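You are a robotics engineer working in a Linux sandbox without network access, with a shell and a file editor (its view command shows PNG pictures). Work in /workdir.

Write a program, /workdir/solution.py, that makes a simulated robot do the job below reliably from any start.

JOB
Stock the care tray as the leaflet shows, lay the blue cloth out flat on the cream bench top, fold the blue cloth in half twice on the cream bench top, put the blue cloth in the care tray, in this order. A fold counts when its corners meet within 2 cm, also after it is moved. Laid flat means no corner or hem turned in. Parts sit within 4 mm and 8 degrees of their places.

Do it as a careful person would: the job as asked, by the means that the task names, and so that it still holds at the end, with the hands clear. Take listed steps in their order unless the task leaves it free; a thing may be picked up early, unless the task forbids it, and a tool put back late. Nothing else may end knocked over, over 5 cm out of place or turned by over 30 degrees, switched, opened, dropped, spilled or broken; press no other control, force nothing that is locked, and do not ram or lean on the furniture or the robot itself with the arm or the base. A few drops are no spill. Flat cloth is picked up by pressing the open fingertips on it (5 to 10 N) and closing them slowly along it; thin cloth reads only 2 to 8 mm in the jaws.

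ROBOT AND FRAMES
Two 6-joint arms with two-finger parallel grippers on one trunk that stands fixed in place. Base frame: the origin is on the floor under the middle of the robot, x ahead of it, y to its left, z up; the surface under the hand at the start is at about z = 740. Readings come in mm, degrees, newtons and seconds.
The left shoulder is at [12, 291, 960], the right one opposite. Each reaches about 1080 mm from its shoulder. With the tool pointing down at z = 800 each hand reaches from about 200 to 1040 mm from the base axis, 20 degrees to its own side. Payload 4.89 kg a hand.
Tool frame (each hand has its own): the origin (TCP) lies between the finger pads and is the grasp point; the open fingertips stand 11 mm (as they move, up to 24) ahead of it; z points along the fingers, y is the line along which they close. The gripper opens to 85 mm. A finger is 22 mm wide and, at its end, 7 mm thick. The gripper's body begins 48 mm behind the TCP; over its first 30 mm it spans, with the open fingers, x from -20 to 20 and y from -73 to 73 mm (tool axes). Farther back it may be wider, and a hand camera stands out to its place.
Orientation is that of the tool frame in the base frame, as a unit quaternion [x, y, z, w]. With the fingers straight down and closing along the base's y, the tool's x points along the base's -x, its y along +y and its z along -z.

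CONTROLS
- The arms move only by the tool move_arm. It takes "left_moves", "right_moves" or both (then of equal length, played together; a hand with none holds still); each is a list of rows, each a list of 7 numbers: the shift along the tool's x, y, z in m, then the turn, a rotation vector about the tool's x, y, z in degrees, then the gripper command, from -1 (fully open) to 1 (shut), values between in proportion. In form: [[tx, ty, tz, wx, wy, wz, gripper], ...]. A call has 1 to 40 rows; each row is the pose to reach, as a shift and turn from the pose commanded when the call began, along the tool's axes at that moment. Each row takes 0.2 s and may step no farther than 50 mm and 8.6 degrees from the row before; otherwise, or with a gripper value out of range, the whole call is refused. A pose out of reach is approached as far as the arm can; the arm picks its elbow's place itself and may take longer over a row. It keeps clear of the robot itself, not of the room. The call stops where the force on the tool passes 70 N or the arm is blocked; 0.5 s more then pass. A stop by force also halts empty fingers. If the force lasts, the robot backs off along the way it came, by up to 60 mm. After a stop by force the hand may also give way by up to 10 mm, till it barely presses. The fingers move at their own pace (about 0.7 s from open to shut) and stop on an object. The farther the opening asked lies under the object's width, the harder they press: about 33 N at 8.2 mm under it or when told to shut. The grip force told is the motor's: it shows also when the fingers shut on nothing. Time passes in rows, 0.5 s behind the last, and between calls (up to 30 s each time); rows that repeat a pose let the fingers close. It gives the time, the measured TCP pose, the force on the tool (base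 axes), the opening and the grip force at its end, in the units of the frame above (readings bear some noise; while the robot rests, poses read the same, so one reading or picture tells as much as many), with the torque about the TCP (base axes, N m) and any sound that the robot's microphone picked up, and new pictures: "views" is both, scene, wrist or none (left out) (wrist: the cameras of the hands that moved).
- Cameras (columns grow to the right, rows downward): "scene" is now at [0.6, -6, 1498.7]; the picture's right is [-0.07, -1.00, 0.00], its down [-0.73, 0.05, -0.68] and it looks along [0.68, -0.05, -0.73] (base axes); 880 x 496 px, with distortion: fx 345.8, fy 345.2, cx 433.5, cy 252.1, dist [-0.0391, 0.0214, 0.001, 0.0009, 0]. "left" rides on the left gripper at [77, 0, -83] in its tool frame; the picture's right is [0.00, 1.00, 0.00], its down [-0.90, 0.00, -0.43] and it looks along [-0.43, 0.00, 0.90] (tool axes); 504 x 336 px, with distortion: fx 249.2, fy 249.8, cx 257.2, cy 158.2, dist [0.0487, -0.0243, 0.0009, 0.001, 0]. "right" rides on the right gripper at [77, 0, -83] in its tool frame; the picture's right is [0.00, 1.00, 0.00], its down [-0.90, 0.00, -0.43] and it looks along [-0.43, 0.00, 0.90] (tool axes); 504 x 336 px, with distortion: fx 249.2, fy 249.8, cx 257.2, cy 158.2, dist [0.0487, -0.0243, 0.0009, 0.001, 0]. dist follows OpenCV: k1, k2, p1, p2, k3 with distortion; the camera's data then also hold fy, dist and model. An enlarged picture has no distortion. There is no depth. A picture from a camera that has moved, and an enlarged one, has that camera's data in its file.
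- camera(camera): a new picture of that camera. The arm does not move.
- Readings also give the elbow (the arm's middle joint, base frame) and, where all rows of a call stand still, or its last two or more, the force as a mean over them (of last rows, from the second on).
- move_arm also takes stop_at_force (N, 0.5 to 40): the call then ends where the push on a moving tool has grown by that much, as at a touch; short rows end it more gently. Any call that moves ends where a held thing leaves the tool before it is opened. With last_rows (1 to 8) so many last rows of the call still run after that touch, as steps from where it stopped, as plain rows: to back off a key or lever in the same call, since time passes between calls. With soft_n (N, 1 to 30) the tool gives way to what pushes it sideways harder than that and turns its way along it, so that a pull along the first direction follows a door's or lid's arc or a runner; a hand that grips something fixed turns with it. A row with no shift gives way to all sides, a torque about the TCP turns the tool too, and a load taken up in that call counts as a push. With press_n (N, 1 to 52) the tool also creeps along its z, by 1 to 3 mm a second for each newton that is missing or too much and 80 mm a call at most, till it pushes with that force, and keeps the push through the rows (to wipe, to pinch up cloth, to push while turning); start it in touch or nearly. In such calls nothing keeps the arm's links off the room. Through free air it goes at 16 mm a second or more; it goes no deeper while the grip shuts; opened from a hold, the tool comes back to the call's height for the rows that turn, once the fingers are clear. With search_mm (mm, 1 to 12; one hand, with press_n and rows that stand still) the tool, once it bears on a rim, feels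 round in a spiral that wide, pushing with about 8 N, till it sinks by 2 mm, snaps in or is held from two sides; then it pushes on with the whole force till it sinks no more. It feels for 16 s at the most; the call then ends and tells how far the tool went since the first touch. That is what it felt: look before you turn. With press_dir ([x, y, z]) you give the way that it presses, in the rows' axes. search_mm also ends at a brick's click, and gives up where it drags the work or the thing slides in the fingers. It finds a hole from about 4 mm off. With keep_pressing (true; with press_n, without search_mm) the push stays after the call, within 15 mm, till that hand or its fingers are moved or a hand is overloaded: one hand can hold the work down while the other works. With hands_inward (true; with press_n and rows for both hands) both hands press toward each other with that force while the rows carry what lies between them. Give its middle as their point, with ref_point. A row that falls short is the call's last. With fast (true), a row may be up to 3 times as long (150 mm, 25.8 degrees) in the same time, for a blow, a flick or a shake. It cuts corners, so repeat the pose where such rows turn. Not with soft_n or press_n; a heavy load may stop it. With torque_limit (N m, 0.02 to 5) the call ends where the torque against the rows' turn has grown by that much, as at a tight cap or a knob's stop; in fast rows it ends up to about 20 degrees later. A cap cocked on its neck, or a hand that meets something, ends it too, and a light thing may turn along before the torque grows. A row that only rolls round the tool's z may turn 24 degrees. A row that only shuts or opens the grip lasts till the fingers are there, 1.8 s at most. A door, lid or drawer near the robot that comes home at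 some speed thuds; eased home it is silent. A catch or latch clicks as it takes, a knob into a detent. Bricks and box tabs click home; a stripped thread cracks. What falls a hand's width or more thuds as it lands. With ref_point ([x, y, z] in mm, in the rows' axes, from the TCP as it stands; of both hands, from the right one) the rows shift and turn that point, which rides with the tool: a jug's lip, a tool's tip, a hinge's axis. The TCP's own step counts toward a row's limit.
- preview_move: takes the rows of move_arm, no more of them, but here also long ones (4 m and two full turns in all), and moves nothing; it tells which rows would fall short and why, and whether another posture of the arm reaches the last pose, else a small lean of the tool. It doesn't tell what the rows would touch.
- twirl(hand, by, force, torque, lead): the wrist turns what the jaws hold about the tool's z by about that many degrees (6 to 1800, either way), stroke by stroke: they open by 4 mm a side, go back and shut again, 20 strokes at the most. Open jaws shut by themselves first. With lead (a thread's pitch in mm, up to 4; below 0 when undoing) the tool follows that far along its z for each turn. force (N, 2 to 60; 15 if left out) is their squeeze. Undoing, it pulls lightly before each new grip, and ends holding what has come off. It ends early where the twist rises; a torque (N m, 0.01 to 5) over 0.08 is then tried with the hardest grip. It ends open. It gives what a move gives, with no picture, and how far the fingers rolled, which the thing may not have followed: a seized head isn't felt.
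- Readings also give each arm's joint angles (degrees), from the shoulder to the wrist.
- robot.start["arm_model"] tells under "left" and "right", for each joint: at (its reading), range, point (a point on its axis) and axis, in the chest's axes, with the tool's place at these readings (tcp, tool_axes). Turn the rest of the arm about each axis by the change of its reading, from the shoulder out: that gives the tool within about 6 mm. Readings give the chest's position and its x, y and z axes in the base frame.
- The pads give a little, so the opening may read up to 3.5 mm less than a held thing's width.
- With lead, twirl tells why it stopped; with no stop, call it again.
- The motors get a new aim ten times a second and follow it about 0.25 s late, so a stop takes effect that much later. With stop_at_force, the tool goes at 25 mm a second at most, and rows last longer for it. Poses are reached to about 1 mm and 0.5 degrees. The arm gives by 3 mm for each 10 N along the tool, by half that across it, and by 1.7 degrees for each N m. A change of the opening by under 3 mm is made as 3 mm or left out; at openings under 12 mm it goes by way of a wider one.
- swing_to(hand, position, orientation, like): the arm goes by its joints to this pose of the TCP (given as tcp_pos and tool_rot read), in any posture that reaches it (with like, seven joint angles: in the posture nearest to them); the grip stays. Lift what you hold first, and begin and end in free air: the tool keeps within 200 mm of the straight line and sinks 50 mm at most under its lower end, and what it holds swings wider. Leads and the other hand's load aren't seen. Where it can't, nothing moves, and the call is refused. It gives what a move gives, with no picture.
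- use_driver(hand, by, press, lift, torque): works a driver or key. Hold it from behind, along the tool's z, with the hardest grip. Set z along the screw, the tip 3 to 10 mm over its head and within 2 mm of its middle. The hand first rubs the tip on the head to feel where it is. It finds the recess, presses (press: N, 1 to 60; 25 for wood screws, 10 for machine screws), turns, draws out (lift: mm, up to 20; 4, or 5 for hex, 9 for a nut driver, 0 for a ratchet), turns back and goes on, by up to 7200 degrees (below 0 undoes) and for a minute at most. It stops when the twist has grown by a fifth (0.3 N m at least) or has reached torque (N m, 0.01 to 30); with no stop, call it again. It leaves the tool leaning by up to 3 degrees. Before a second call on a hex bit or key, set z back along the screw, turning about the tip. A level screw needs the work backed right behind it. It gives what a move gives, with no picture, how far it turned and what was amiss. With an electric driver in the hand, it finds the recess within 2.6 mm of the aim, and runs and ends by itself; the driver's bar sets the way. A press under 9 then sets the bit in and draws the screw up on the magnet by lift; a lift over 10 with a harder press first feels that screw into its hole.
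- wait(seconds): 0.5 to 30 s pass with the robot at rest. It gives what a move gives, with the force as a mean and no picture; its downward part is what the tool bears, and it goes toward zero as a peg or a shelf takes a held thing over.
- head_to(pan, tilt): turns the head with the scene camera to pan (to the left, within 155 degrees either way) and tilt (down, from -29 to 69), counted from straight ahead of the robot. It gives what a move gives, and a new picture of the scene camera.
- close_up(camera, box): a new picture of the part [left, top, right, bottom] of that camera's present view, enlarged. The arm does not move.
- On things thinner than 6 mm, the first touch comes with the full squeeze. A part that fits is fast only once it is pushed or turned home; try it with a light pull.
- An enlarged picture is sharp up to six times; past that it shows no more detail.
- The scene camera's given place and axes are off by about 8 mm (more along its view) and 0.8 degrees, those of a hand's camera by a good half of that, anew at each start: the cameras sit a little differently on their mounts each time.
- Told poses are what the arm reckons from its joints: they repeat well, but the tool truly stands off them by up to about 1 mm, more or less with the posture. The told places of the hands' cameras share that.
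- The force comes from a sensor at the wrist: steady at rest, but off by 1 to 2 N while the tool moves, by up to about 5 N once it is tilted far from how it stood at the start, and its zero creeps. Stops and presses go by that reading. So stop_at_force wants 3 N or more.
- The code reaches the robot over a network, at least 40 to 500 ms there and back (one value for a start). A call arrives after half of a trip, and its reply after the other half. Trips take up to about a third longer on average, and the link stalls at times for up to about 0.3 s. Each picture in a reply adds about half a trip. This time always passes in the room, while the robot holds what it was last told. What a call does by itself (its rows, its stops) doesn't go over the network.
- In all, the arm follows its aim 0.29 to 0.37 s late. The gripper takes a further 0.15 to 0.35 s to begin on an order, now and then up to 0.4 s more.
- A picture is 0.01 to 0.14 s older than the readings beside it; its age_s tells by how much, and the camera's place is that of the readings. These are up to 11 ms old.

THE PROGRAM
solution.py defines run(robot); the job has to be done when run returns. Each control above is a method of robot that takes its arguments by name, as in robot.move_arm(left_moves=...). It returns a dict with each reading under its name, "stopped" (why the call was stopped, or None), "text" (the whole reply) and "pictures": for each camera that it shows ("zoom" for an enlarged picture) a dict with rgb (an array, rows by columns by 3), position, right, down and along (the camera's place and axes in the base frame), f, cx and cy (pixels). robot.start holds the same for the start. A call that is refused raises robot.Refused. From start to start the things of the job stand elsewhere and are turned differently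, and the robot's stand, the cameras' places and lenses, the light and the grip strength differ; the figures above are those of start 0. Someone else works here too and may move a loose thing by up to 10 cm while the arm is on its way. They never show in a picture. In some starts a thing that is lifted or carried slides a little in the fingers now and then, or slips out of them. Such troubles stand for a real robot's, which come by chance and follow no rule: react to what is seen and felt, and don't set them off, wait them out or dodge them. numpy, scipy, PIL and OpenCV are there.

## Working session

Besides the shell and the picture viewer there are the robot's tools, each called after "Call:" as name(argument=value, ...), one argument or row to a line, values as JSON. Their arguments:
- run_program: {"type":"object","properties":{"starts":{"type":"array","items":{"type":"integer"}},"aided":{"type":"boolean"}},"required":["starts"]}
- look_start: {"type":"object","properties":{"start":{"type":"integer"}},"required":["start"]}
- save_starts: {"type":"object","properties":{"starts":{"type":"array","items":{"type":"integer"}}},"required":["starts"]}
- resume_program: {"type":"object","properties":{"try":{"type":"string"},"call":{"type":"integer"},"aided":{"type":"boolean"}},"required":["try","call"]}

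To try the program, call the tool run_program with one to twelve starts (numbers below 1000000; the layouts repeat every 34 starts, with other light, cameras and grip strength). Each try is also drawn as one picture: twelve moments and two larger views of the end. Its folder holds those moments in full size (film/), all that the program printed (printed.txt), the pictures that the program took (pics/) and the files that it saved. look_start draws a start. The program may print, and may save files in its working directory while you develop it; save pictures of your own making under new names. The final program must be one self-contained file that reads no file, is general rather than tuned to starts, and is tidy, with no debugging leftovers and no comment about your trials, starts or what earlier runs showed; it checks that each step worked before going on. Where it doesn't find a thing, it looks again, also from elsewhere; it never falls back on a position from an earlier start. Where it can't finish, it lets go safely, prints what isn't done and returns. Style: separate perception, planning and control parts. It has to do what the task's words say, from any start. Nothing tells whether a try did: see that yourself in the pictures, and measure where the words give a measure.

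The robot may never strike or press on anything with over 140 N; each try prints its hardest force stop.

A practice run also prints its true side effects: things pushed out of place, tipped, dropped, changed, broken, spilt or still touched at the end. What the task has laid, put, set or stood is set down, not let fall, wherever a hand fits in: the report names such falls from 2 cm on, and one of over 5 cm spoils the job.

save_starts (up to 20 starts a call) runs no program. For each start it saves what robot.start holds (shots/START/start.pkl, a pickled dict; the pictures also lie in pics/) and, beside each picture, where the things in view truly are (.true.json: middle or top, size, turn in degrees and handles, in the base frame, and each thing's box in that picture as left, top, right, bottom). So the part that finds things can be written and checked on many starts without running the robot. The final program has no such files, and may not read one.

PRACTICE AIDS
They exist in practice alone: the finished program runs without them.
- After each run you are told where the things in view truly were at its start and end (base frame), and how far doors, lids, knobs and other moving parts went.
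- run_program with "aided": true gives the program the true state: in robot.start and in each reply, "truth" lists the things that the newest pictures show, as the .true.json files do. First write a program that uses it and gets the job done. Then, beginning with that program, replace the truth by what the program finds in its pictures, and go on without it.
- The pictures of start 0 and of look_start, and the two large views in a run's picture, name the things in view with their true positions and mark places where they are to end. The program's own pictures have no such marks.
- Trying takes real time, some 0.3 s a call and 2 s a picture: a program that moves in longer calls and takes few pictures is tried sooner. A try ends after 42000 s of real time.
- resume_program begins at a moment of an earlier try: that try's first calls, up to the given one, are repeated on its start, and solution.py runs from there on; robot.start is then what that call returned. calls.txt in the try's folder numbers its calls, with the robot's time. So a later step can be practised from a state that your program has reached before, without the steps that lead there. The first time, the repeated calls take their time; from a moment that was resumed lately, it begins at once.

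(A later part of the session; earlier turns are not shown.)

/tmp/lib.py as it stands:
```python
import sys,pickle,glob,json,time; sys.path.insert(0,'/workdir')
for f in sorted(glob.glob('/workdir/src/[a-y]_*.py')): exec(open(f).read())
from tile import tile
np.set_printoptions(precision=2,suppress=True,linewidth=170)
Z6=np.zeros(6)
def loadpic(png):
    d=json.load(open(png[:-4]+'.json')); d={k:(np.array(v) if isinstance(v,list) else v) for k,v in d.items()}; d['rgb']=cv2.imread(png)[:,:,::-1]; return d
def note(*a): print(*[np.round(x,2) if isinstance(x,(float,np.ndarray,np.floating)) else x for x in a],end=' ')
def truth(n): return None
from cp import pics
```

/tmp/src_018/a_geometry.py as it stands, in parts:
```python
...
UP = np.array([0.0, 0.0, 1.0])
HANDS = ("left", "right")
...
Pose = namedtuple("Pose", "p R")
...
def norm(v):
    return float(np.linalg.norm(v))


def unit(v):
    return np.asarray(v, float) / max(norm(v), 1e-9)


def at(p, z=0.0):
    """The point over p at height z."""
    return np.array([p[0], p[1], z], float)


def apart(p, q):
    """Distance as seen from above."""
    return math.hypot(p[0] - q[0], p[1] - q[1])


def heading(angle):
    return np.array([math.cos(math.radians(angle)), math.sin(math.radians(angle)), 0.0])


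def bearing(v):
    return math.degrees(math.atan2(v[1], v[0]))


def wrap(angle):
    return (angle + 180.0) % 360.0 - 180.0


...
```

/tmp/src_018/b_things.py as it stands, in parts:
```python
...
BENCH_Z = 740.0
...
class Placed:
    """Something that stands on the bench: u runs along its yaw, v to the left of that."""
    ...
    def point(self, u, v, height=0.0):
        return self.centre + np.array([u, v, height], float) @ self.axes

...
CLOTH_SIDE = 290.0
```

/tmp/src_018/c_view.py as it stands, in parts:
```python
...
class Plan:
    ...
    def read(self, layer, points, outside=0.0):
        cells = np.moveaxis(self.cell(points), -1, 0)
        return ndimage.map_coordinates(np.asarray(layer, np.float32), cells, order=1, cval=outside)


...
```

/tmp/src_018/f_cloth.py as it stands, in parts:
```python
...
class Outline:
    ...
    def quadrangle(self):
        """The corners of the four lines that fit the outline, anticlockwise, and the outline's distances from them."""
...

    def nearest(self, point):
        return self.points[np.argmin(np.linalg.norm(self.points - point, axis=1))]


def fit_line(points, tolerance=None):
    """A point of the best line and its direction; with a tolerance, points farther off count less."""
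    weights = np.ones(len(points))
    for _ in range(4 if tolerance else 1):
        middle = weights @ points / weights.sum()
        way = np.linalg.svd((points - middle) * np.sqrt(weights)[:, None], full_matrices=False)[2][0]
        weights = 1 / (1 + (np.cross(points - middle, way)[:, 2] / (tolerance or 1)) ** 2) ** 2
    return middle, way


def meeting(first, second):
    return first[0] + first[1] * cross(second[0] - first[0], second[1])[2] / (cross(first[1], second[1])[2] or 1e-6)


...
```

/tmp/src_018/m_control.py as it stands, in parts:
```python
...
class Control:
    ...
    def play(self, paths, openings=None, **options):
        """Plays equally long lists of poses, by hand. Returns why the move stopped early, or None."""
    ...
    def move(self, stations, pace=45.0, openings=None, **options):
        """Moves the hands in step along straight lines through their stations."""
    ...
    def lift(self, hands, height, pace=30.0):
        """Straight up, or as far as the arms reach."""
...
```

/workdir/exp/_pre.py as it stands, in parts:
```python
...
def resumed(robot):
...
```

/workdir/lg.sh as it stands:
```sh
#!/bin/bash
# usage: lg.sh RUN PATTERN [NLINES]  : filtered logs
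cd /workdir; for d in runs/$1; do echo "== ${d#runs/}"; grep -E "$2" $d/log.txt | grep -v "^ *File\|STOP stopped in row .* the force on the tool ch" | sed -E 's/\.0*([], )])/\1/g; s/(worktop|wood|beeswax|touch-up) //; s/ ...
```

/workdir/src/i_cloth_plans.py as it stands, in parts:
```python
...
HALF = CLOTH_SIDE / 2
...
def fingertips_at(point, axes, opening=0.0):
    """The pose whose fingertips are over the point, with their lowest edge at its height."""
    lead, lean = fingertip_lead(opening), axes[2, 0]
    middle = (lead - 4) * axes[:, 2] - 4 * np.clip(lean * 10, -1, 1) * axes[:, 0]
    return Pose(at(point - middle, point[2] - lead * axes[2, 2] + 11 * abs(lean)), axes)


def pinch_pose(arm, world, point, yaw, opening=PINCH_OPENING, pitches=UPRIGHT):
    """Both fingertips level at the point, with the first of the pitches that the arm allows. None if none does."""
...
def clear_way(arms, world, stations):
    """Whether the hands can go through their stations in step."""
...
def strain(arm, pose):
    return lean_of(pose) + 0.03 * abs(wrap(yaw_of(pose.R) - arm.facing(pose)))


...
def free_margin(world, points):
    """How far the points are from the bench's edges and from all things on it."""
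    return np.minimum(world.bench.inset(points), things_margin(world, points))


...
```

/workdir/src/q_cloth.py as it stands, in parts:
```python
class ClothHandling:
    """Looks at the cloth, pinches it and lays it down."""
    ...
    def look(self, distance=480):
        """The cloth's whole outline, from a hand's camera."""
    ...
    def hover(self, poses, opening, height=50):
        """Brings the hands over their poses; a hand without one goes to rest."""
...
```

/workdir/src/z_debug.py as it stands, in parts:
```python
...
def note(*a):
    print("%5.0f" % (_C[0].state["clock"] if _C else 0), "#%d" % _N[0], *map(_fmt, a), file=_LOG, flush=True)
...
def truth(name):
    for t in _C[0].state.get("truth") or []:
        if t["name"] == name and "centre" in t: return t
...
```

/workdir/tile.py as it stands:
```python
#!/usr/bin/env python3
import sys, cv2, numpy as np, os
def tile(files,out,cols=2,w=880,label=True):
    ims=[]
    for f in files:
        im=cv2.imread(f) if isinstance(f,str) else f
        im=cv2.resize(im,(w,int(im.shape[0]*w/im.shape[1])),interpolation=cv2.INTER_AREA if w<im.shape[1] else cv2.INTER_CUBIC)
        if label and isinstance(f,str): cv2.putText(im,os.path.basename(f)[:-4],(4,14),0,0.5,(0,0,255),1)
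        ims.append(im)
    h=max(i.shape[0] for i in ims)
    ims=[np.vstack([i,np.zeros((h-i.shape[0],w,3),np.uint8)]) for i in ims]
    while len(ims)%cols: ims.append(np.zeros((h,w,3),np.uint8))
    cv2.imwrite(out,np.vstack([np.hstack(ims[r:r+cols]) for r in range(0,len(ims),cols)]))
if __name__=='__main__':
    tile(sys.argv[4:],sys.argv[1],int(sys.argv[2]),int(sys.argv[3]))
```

```bash
cd /workdir && cat exp/f5.py | sed -n 50,80p | cut -c1-300; cat /tmp/t2.py; cat /tmp/s.py; cat cl.py
```

```text
    sp.follow({h: p[2:-3] for h, p in stations.items()}, 25)
    control.look_closely("scene", (control.pose("left").p + control.pose("right").p) / 2 - UP * 70, 170); note("PIC", _N[0], "hang", own()[:, 2])
    sp.follow({h: p[-3:] for h, p in stations.items()}, 20)
def run(robot):
    try:
        control, survey = resumed(robot); sp = ClothHandling(control, survey); w = control.world; arms = sp.arms
        o = sp.look()
        for i in (0, 1):
            Q = [o.nearest(c) for c in o.quadrangle()[0]]; iron(sp, Q[i], Q[i + 2]); o = sp.look()
        second = lambda f: Placed(f.point(-72, 0), f.yaw + 90)
        places = fold_places(arms, w, at(o.centre, BENCH_Z), 290, 60)
        plans = [(plan_fold(arms, w, l, line_pinches(l, n), places, FOLD._replace(opening=40), lambda f: (h := pair_holds(arms, w, line_pinches(second(f), 145, (20, 20)), 46)) and h[0][0] < 75), l) for l, n in midline(o)]
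        (cost, st, place), l = min((p for p in plans if p[0]), key=lambda p: p[0][0]); note("plan1", cost, place.centre, place.yaw)
        drape2(sp, st, 40, 14, l, "1"); sp.release(HANDS, 36); sp.near = place.point(-70, 0); o = sp.look(400); report("fold1", place)
        l, n = min(midline(o), key=lambda m: m[1]); note("sides", [m[1] for m in midline(o)])
        ins = (14, 18) if l.axes[1] @ place.axes[0] > 0 else (18, 14)
        cost, st, place = plan_fold(arms, w, l, line_pinches(l, n, ins), fold_places(arms, w, l.centre, n, 0), FOLD._replace(opening=46)); note("plan2", cost, place.centre, place.yaw)
        drape2(sp, st, 46, 14, l, "2"); sp.release(HANDS, 36); sp.near = place.point(-70, 0); o = sp.look(300); report("fold2", place)
        note("sides", [m[1] for m in midline(o)])
    except Exception:
        note(traceback.format_exc())
import sys; sys.argv+=[]; 
exec(open('/tmp/s.py').read().split("if __name__")[0])
ims=[]
for s in range(34):
    arms,w=world_of('shots/%d'%s); site=plan_site(arms,w); t=time.time()
    im=np.full((200,300,3),255,np.uint8); P=lambda q:np.array([[150-(p[1]-100)/4.5,200-(p[0]-380)/4.5] for p in q]).astype(np.int32)
    cv2.polylines(im,[P([w.bench.point(u,v) for u,v in((0,-650),(0,650),(800,650),(800,-650))])],True,(0,0,0)); cv2.polylines(im,[P([w.tray.point(u,v) for u,v in((-155,-112),(-155,112),(155,112),(155,-112))])],True,(0,90,160))
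    cv2.polylines(im,[P([w.leaflet.point(0,-210),w.leaflet.point(0,210)])],False,(0,160,0)); txt='%d'%s
    def rect(f,L,col):
        C=[f.point(0,-L/2),f.point(0,L/2),f.point(-145,L/2),f.point(-145,-L/2)]; cv2.polylines(im,[P(C)],True,col); cv2.line(im,*map(tuple,P(C[:2])),col,2)
    second=lambda f: Placed(f.point(-72,0),f.yaw+90)
    p1=plan_fold(arms,w,site,290,fold_places(arms,w,site.centre,290,60),lambda f: (h:=pair_holds(arms,w,line_pinches(second(f),145),36)) and h[0][0]<75)
    t1=time.time()-t; t=time.time()
    if p1:
        rect(p1[2],290,(255,0,0)); txt+=' %.0f'%p1[0]
        l2=second(p1[2]); p2=plan_fold(arms,w,l2,145,fold_places(arms,w,l2.centre,145,0))
        if p2:
            rect(p2[2],145,(0,0,255)); txt+=' %.0f'%p2[0]
            f=Placed(p2[2].point(-10,0),p2[2].yaw); holds=pair_holds(arms,w,line_pinches(f,145),36); res=[]
            for last in stow_places(w.tray):
                first=Placed(f.centre,f.yaw+180*(abs(wrap(last.yaw-f.yaw))>90))
                p=plan_drape(arms,w,holds,first,last,STOW,8); res.append('%.0f'%p[0] if p else '-')
            txt+=' '+','.join(res)
    print(txt,'t %.1f %.1f'%(t1,time.time()-t), np.round(w.tray.centre[:2]), round(w.tray.yaw))
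    cv2.putText(im,txt,(3,14),0,0.5,(0,0,0)); ims.append(im)
tile(ims,'v/a.png',7,270)
exec(open('/tmp/lib.py').read())
note=lambda *a: None
def world_of(D):
    st=pickle.load(open(D+'/start.pkl','rb')); d=json.load(open(D+'/pics/000_scene.true.json')); d=d if isinstance(d,list) else d.get('things',d)
    T={t['name']:t for t in d if 'centre' in t}
    v=View(loadpic(D+'/pics/000_scene.png'),'scene',Z6); w=World(); w.bench=find_bench(v); w.leaflet=find_leaflet(v,w.bench,bench_colour(v))
    w.tray=Tray(at(T['care tray']['centre'],740),T['care tray']['yaw']); w.stocked=list(LEAFLET_ORDER)
    return {h:Arm(h,st) for h in HANDS},w
if __name__=='__main__':
  ims=[]
  for s in range(34):
    arms,w=world_of('shots/%d'%s); t=time.time(); site=plan_site(arms,w); t=time.time()-t
    im=np.full((200,300,3),255,np.uint8); P=lambda q:np.array([[150-(p[1]-100)/4.5,200-(p[0]-380)/4.5] for p in q]).astype(np.int32)
    cv2.polylines(im,[P([w.bench.point(u,v) for u,v in((0,-650),(0,650),(800,650),(800,-650))])],True,(0,0,0)); cv2.polylines(im,[P([w.tray.point(u,v) for u,v in((-155,-112),(-155,112),(155,112),(155,-112))])],True,(0,90,160))
    cv2.polylines(im,[P([w.leaflet.point(0,-210),w.leaflet.point(0,210)])],False,(0,160,0)); txt='%d'%s
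    if site:
        C=np.array([site.point(u*145,v*145) for u,v in((-1,-1),(-1,1),(1,1),(1,-1))]); cv2.polylines(im,[P(C)],True,(255,0,0)); cv2.line(im,*map(tuple,P(C[[0,3]])),(0,0,255),2)
        L=trail_lines(arms,w,site); e,tw=L[0]; cv2.arrowedLine(im,*map(tuple,P([e-heading(tw)*400,e])),(200,0,200))
        ls=[lean_of(p) for way in(1,-1) for ps in plan_lay(arms,w,hem_ends(site,way),hem_ends(site,way),site.yaw+90-90*way,SPREAD)[1].values() for p in ps[-1:]]
        txt+=' m%.0f lean%.0f t%.1f'%(free_margin(w,C).min(),max(ls),t)
    cv2.putText(im,txt,(3,14),0,0.5,(0,0,0)); ims.append(im)
  tile(ims,'v/a.png',7,270)
#!/usr/bin/env python3
import sys,glob,numpy as np,cv2
from tile import tile
fs=[]; n=int(sys.argv[2]); 
for d in sorted(glob.glob('runs/'+sys.argv[1])):
    f=sorted(glob.glob(d+'/cl_*.png'))[int(sys.argv[4]) if len(sys.argv)>4 else 0:]; f+=[np.zeros((480,480,3),np.uint8)]*(-len(f)%n); fs+=f
tile(fs,'v/a.png',n,int(sys.argv[3]),label=False)
```

```bash
cd /workdir && ./cl.py '019_start*' 10 190
```

```text
(no output)
```

View /workdir/v/a.png

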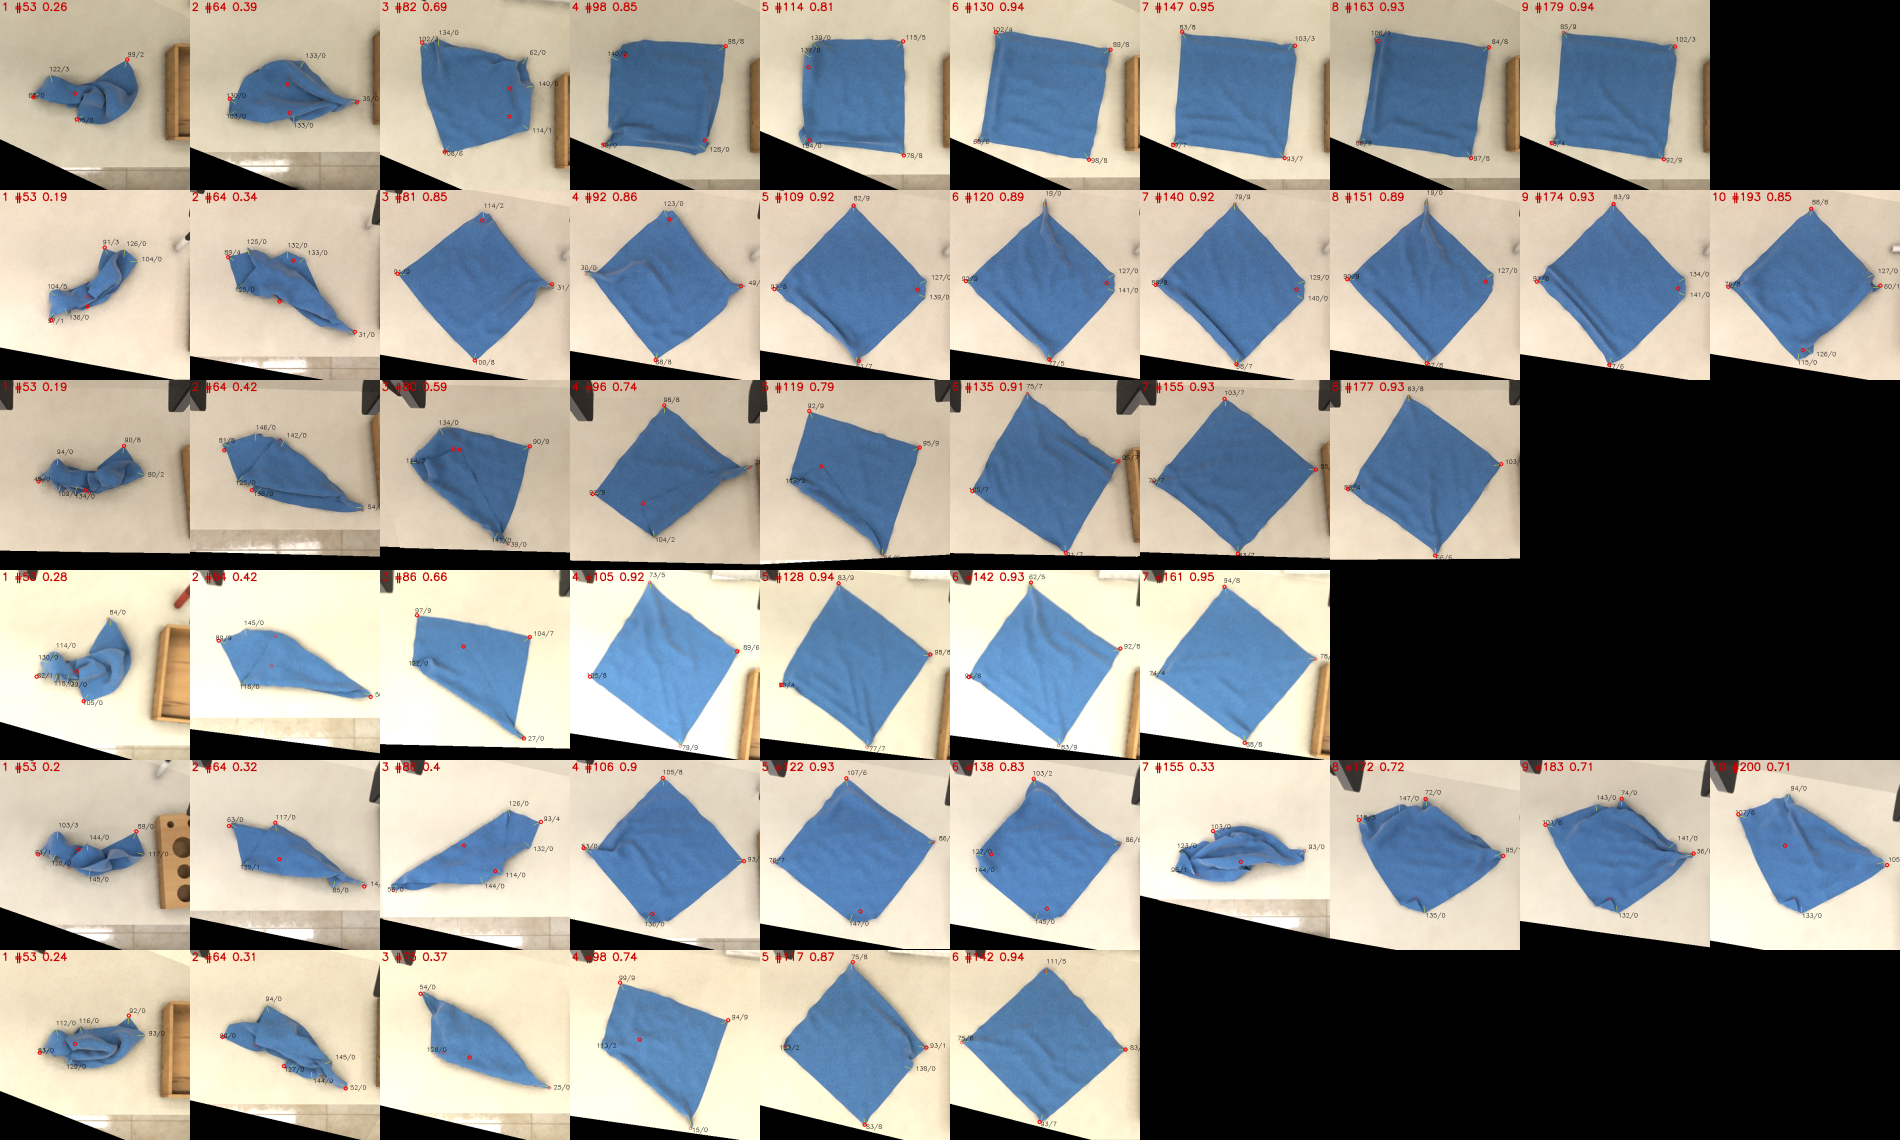

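```bash
cd /workdir && python3 - <<'P'
import re
p='src/i_cloth_plans.py'; s=open(p).read()
s+='''

def square_on(first, last):
    """The two other corners of the flat cloth that lies to the left of the hem from first to last."""
    hem = Placed((first + last) / 2, bearing(last - first))
    return hem.point(HALF, CLOTH_SIDE), hem.point(-HALF, CLOTH_SIDE)


def stroke_ways(arm, world, first, last):
    """Costs and poses for shut fingertips that slide from one point to another."""
    ways, far = [], max((first, last), key=lambda point: apart(point, arm.base))
    for turn in (0, 30, -30, 60, -60):
        pose = pinch_pose(arm, world, far, bearing(far - arm.base) + turn, 0.0)
        if pose:
            ways.append((strain(arm, pose) + 0.05 * apart(far, arm.base), [fingertips_at(end, pose.R) for end in (first, last)]))
    return sorted(ways, key=lambda way: way[0])[:2]


def plan_stroke(arms, world, corners, side, pull=14.0):
    """Stations for two fingertips that draw the corners of one side out to where the opposite side wants them."""
    pair = [corners[side], corners[(side + 1) % 4]]
    goals = square_on(corners[(side + 2) % 4], corners[(side + 3) % 4])
    outward = bearing(goals[1] - goals[0]) - 90
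    lines = []
    for corner, goal, way in zip(pair, goals, (-1, 1)):
        spot = corner - heading(outward + 45 * way) * 25
        end = spot + goal - corner + heading(outward) * pull + heading(outward + 90 * way)
        if free_margin(world, end + corner - spot) < 4:
            return None
        lines.append((spot, end))
    options = []
    for order in (lines, lines[::-1]):
        for left, right in itertools.product(*(stroke_ways(arms[hand], world, *line) for hand, line in zip(HANDS, order))):
            options.append((left[0] + right[0], {"left": left[1], "right": right[1]}))
    return next((stations for _, stations in sorted(options, key=lambda option: option[0])
                 if clear_way(arms, world, stations)), None)
'''
open(p,'w').write(s)
p='src/f_cloth.py'; s=open(p).read()
s=s.replace('''    def nearest(self, point):
        return self.points[np.argmin(np.linalg.norm(self.points - point, axis=1))]
''','''    def nearest(self, point):
        return self.points[np.argmin(np.linalg.norm(self.points - point, axis=1))]

    def corners(self):
        """The four outermost points toward the quadrangle's corners, anticlockwise, on the bench top."""
        return np.array([at(self.points[np.argmax(self.points @ unit(corner - self.centre))], BENCH_Z)
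                         for corner in self.quadrangle()[0]])

    def bluntness(self, corner):
        """How much is missing of the tip at a corner: the gap to where the hems beside it meet."""
        index = int(np.argmin(np.linalg.norm(self.points - corner, axis=1)))
        tip = meeting(*(fit_line(self.run(index + 24 * way, 40 * way)) for way in (1, -1)))
        return float(np.min(np.linalg.norm(self.points - tip, axis=1))) * np.sign((tip - corner) @ (corner - self.centre))
''')
open(p,'w').write(s)
P
cat > exp/s1.py <<'E'
def stroke(sp, stations, force=3):
    control = sp.control
    if not sp.hover({h: p[0] for h, p in stations.items()}, 0.0): note("no hover"); return
    control.move({h: [Pose(p[0].p + UP * 3, p[0].R)] for h, p in stations.items()}, 18)
    n = max(4, math.ceil(max(norm(p[1].p - p[0].p) for p in stations.values()) / 5))
    control.play({h: [Pose(control.pose(h).p + (p[1].p - p[0].p) * t, control.pose(h).R) for t in np.r_[0, 0, np.linspace(0, 1, n + 1), 1]] for h, p in stations.items()}, press_n=force)
    control.lift(HANDS, 50, 25)
def facts(o):
    C = o.corners(); T = np.array(truth("blue cloth")["own_corners"], float)
    note("FACT", o.area / 290 ** 2, truth("blue cloth")["lies_open"], "sides", np.array([norm(C[i] - C[(i + 1) % 4]) for i in range(4)]), "diag", np.array([norm(C[i] - C[i + 2]) for i in range(2)]),
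         "blunt", np.array([o.bluntness(c) for c in C]), "miss", o.quadrangle()[1].max(), "err", np.array([min(apart(c, t) for t in T) for c in C]))
    return C
def run(robot):
    try:
        control, survey = resumed(robot); sp = ClothHandling(control, survey); w = control.world; arms = sp.arms
        o = sp.look(); C = facts(o)
        for out in (0, 180, 90, -90, 0, 180):
            side = min(range(4), key=lambda i: abs(wrap(bearing(C[(i + 1) % 4] - C[i]) - 90 - out + 15)))
            st = plan_stroke(arms, w, C, side); note("stroke", out, side, bool(st))
            if st: stroke(sp, st); o = sp.look(); C = facts(o)
    except Exception:
        note(traceback.format_exc())
E
./res.sh s1 019_start1 019_start3 019_start4 019_start6
```

```text
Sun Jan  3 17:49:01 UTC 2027
```

Call:
resume_program(
  try="019_start1",
  call=179,
  aided=true,
)

```text
start 1: the program ran to its end; ended at 498 s after 61 calls; force stops 0; side effects: none; picture: runs/043_start1/film.png
truly, at the start (base frame, mm): care tray middle [660.0, -220.0, 760.0], turned -90.0 degrees; worktop oil bottle middle [703.0, -525.0, 793.0], turned -90.0 degrees; wood soap bottle middle [539.0, -427.0, 789.0], turned -2.0 degrees; beeswax jar middle [886.0, -215.0, 766.0], turned -69.0 degrees; touch-up stick middle [895.0, -307.0, 775.0], turned -139.0 degrees; touch-up pen middle [897.0, -132.0, 776.0], turned -73.0 degrees; blue cloth middle [661.0, 143.0, 757.0], its own corners [[657.0, 269.0, 741.0], [666.0, 164.0, 740.0], [752.0, 32.0, 741.0], [601.0, 159.0, 741.0]], 26% lying open; cream bench top top [880.0, -50.0, 740.0], turned -90.0 degrees; care tray top [660.0, -174.0, 746.0], turned -90.0 degrees
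truly, at the end (base frame, mm): care tray middle [660.0, -220.0, 760.0], turned -90.0 degrees; worktop oil bottle middle [703.0, -525.0, 793.0], turned -90.0 degrees; wood soap bottle middle [539.0, -427.0, 789.0], turned -2.0 degrees; beeswax jar middle [886.0, -215.0, 766.0], turned -69.0 degrees; touch-up stick middle [895.0, -307.0, 775.0], turned -139.0 degrees; touch-up pen middle [897.0, -132.0, 776.0], turned -73.0 degrees; blue cloth middle [694.0, 160.0, 741.0], its own corners [[863.0, 283.0, 747.0], [816.0, -7.0, 741.0], [524.0, 38.0, 741.0], [572.0, 330.0, 741.0]], 99% lying open; cream bench top top [880.0, -50.0, 740.0], turned -90.0 degrees; care tray top [660.0, -174.0, 746.0], turned -90.0 degrees
```

```bash
cd /workdir && W=200 ./lg.sh '043*' 'FACT|stroke|Error|STOP|hover'; ./cl.py '043*' 4 400
```

```text
== 043_start1
383 #7 FACT 0.97 0.94 sides [287.4,278.8,281.6,281] diag [406.8,391.2] blunt [1.6,5.2,-1.1,-2.2] miss 7.97 err [3.8,6.8,1,1.7]
383 #7 stroke 0 1 True
403 #16 FACT 1.01 0.99 sides [288.6,290,288.8,288] diag [411.4,405.5] blunt [1.6,5.3,-0.4,-0.4] miss 3.02 err [2.9,4.3,0.6,2.1]
403 #16 stroke 180 3 True
420 #25 FACT 1.02 0.99 sides [292.5,288.4,291.8,290.5] diag [413.7,408.8] blunt [1.1,4.3,-0.4,-0.5] miss 2.61 err [3,4.3,0.4,2.6]
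420 #25 stroke 90 2 True
441 #34 FACT 1.01 0.99 sides [289.5,289.2,291.5,291.3] diag [413.2,408.1] blunt [-1.4,5.1,-0.5,0.9] miss 3.15 err [2.5,4.3,1.1,2.5]
441 #34 stroke -90 0 True
459 #43 FACT 1.01 0.99 sides [290.9,290.1,291,292] diag [413.7,409.3] blunt [1.4,4.6,-0.2,-0.8] miss 2.95 err [2.2,4.4,1.3,1.5]
459 #43 stroke 0 1 True
479 #52 FACT 1.02 0.99 sides [290.9,290.2,292.7,290.3] diag [413.8,409.4] blunt [1.1,5.2,-0.3,0.6] miss 2.58 err [3.2,4.6,0.4,2.3]
479 #52 stroke 180 3 True
498 #61 FACT 1.02 0.99 sides [291.7,290,291.9,291.1] diag [414.7,408.8] blunt [-0.8,5.1,-0.4,1.2] miss 2.65 err [3.3,4.8,1.2,2.8]
```

View /workdir/v/a.png

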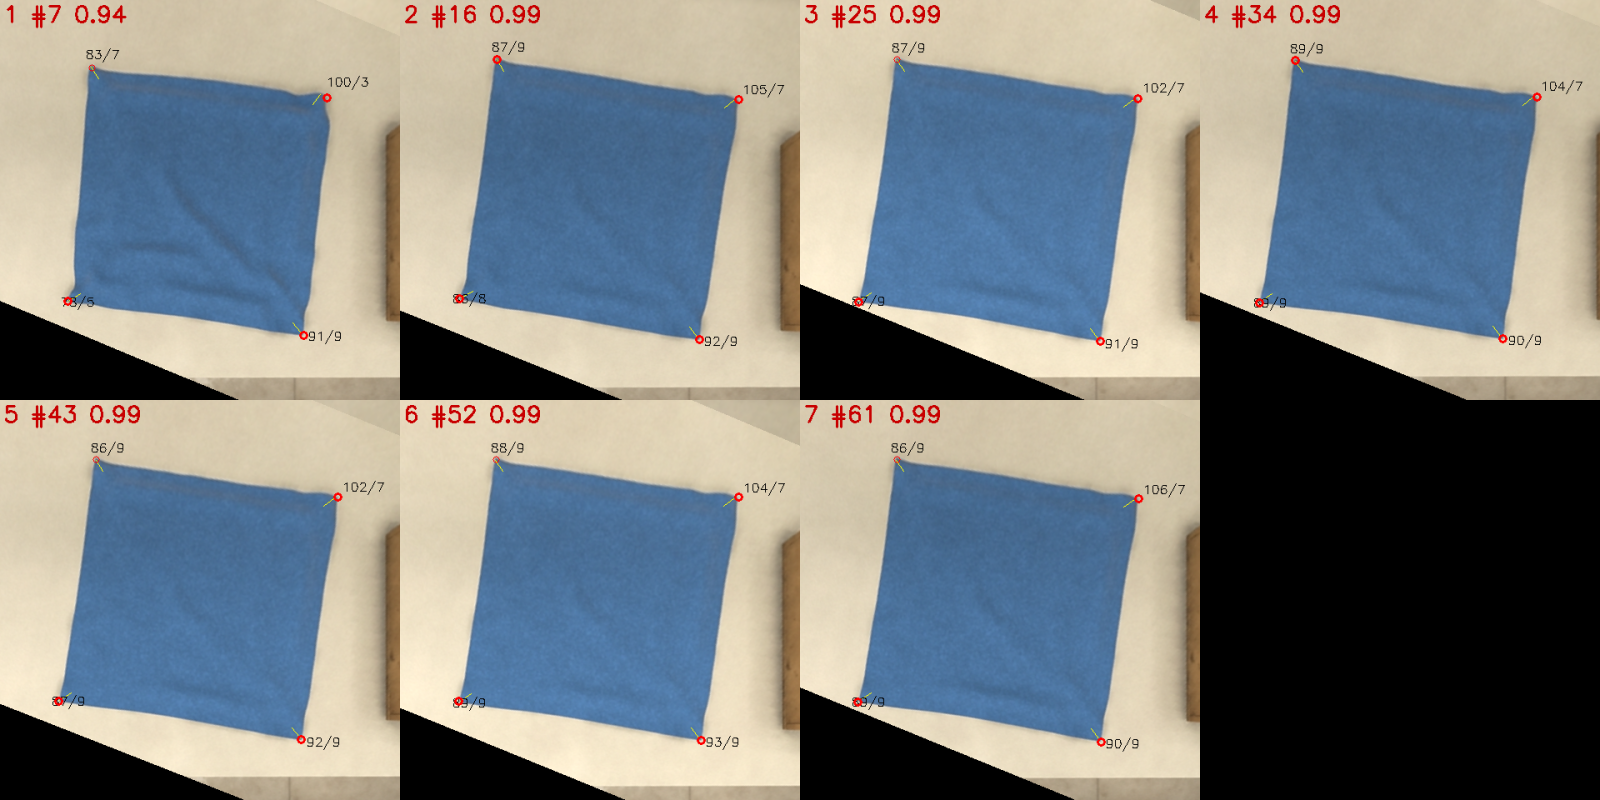

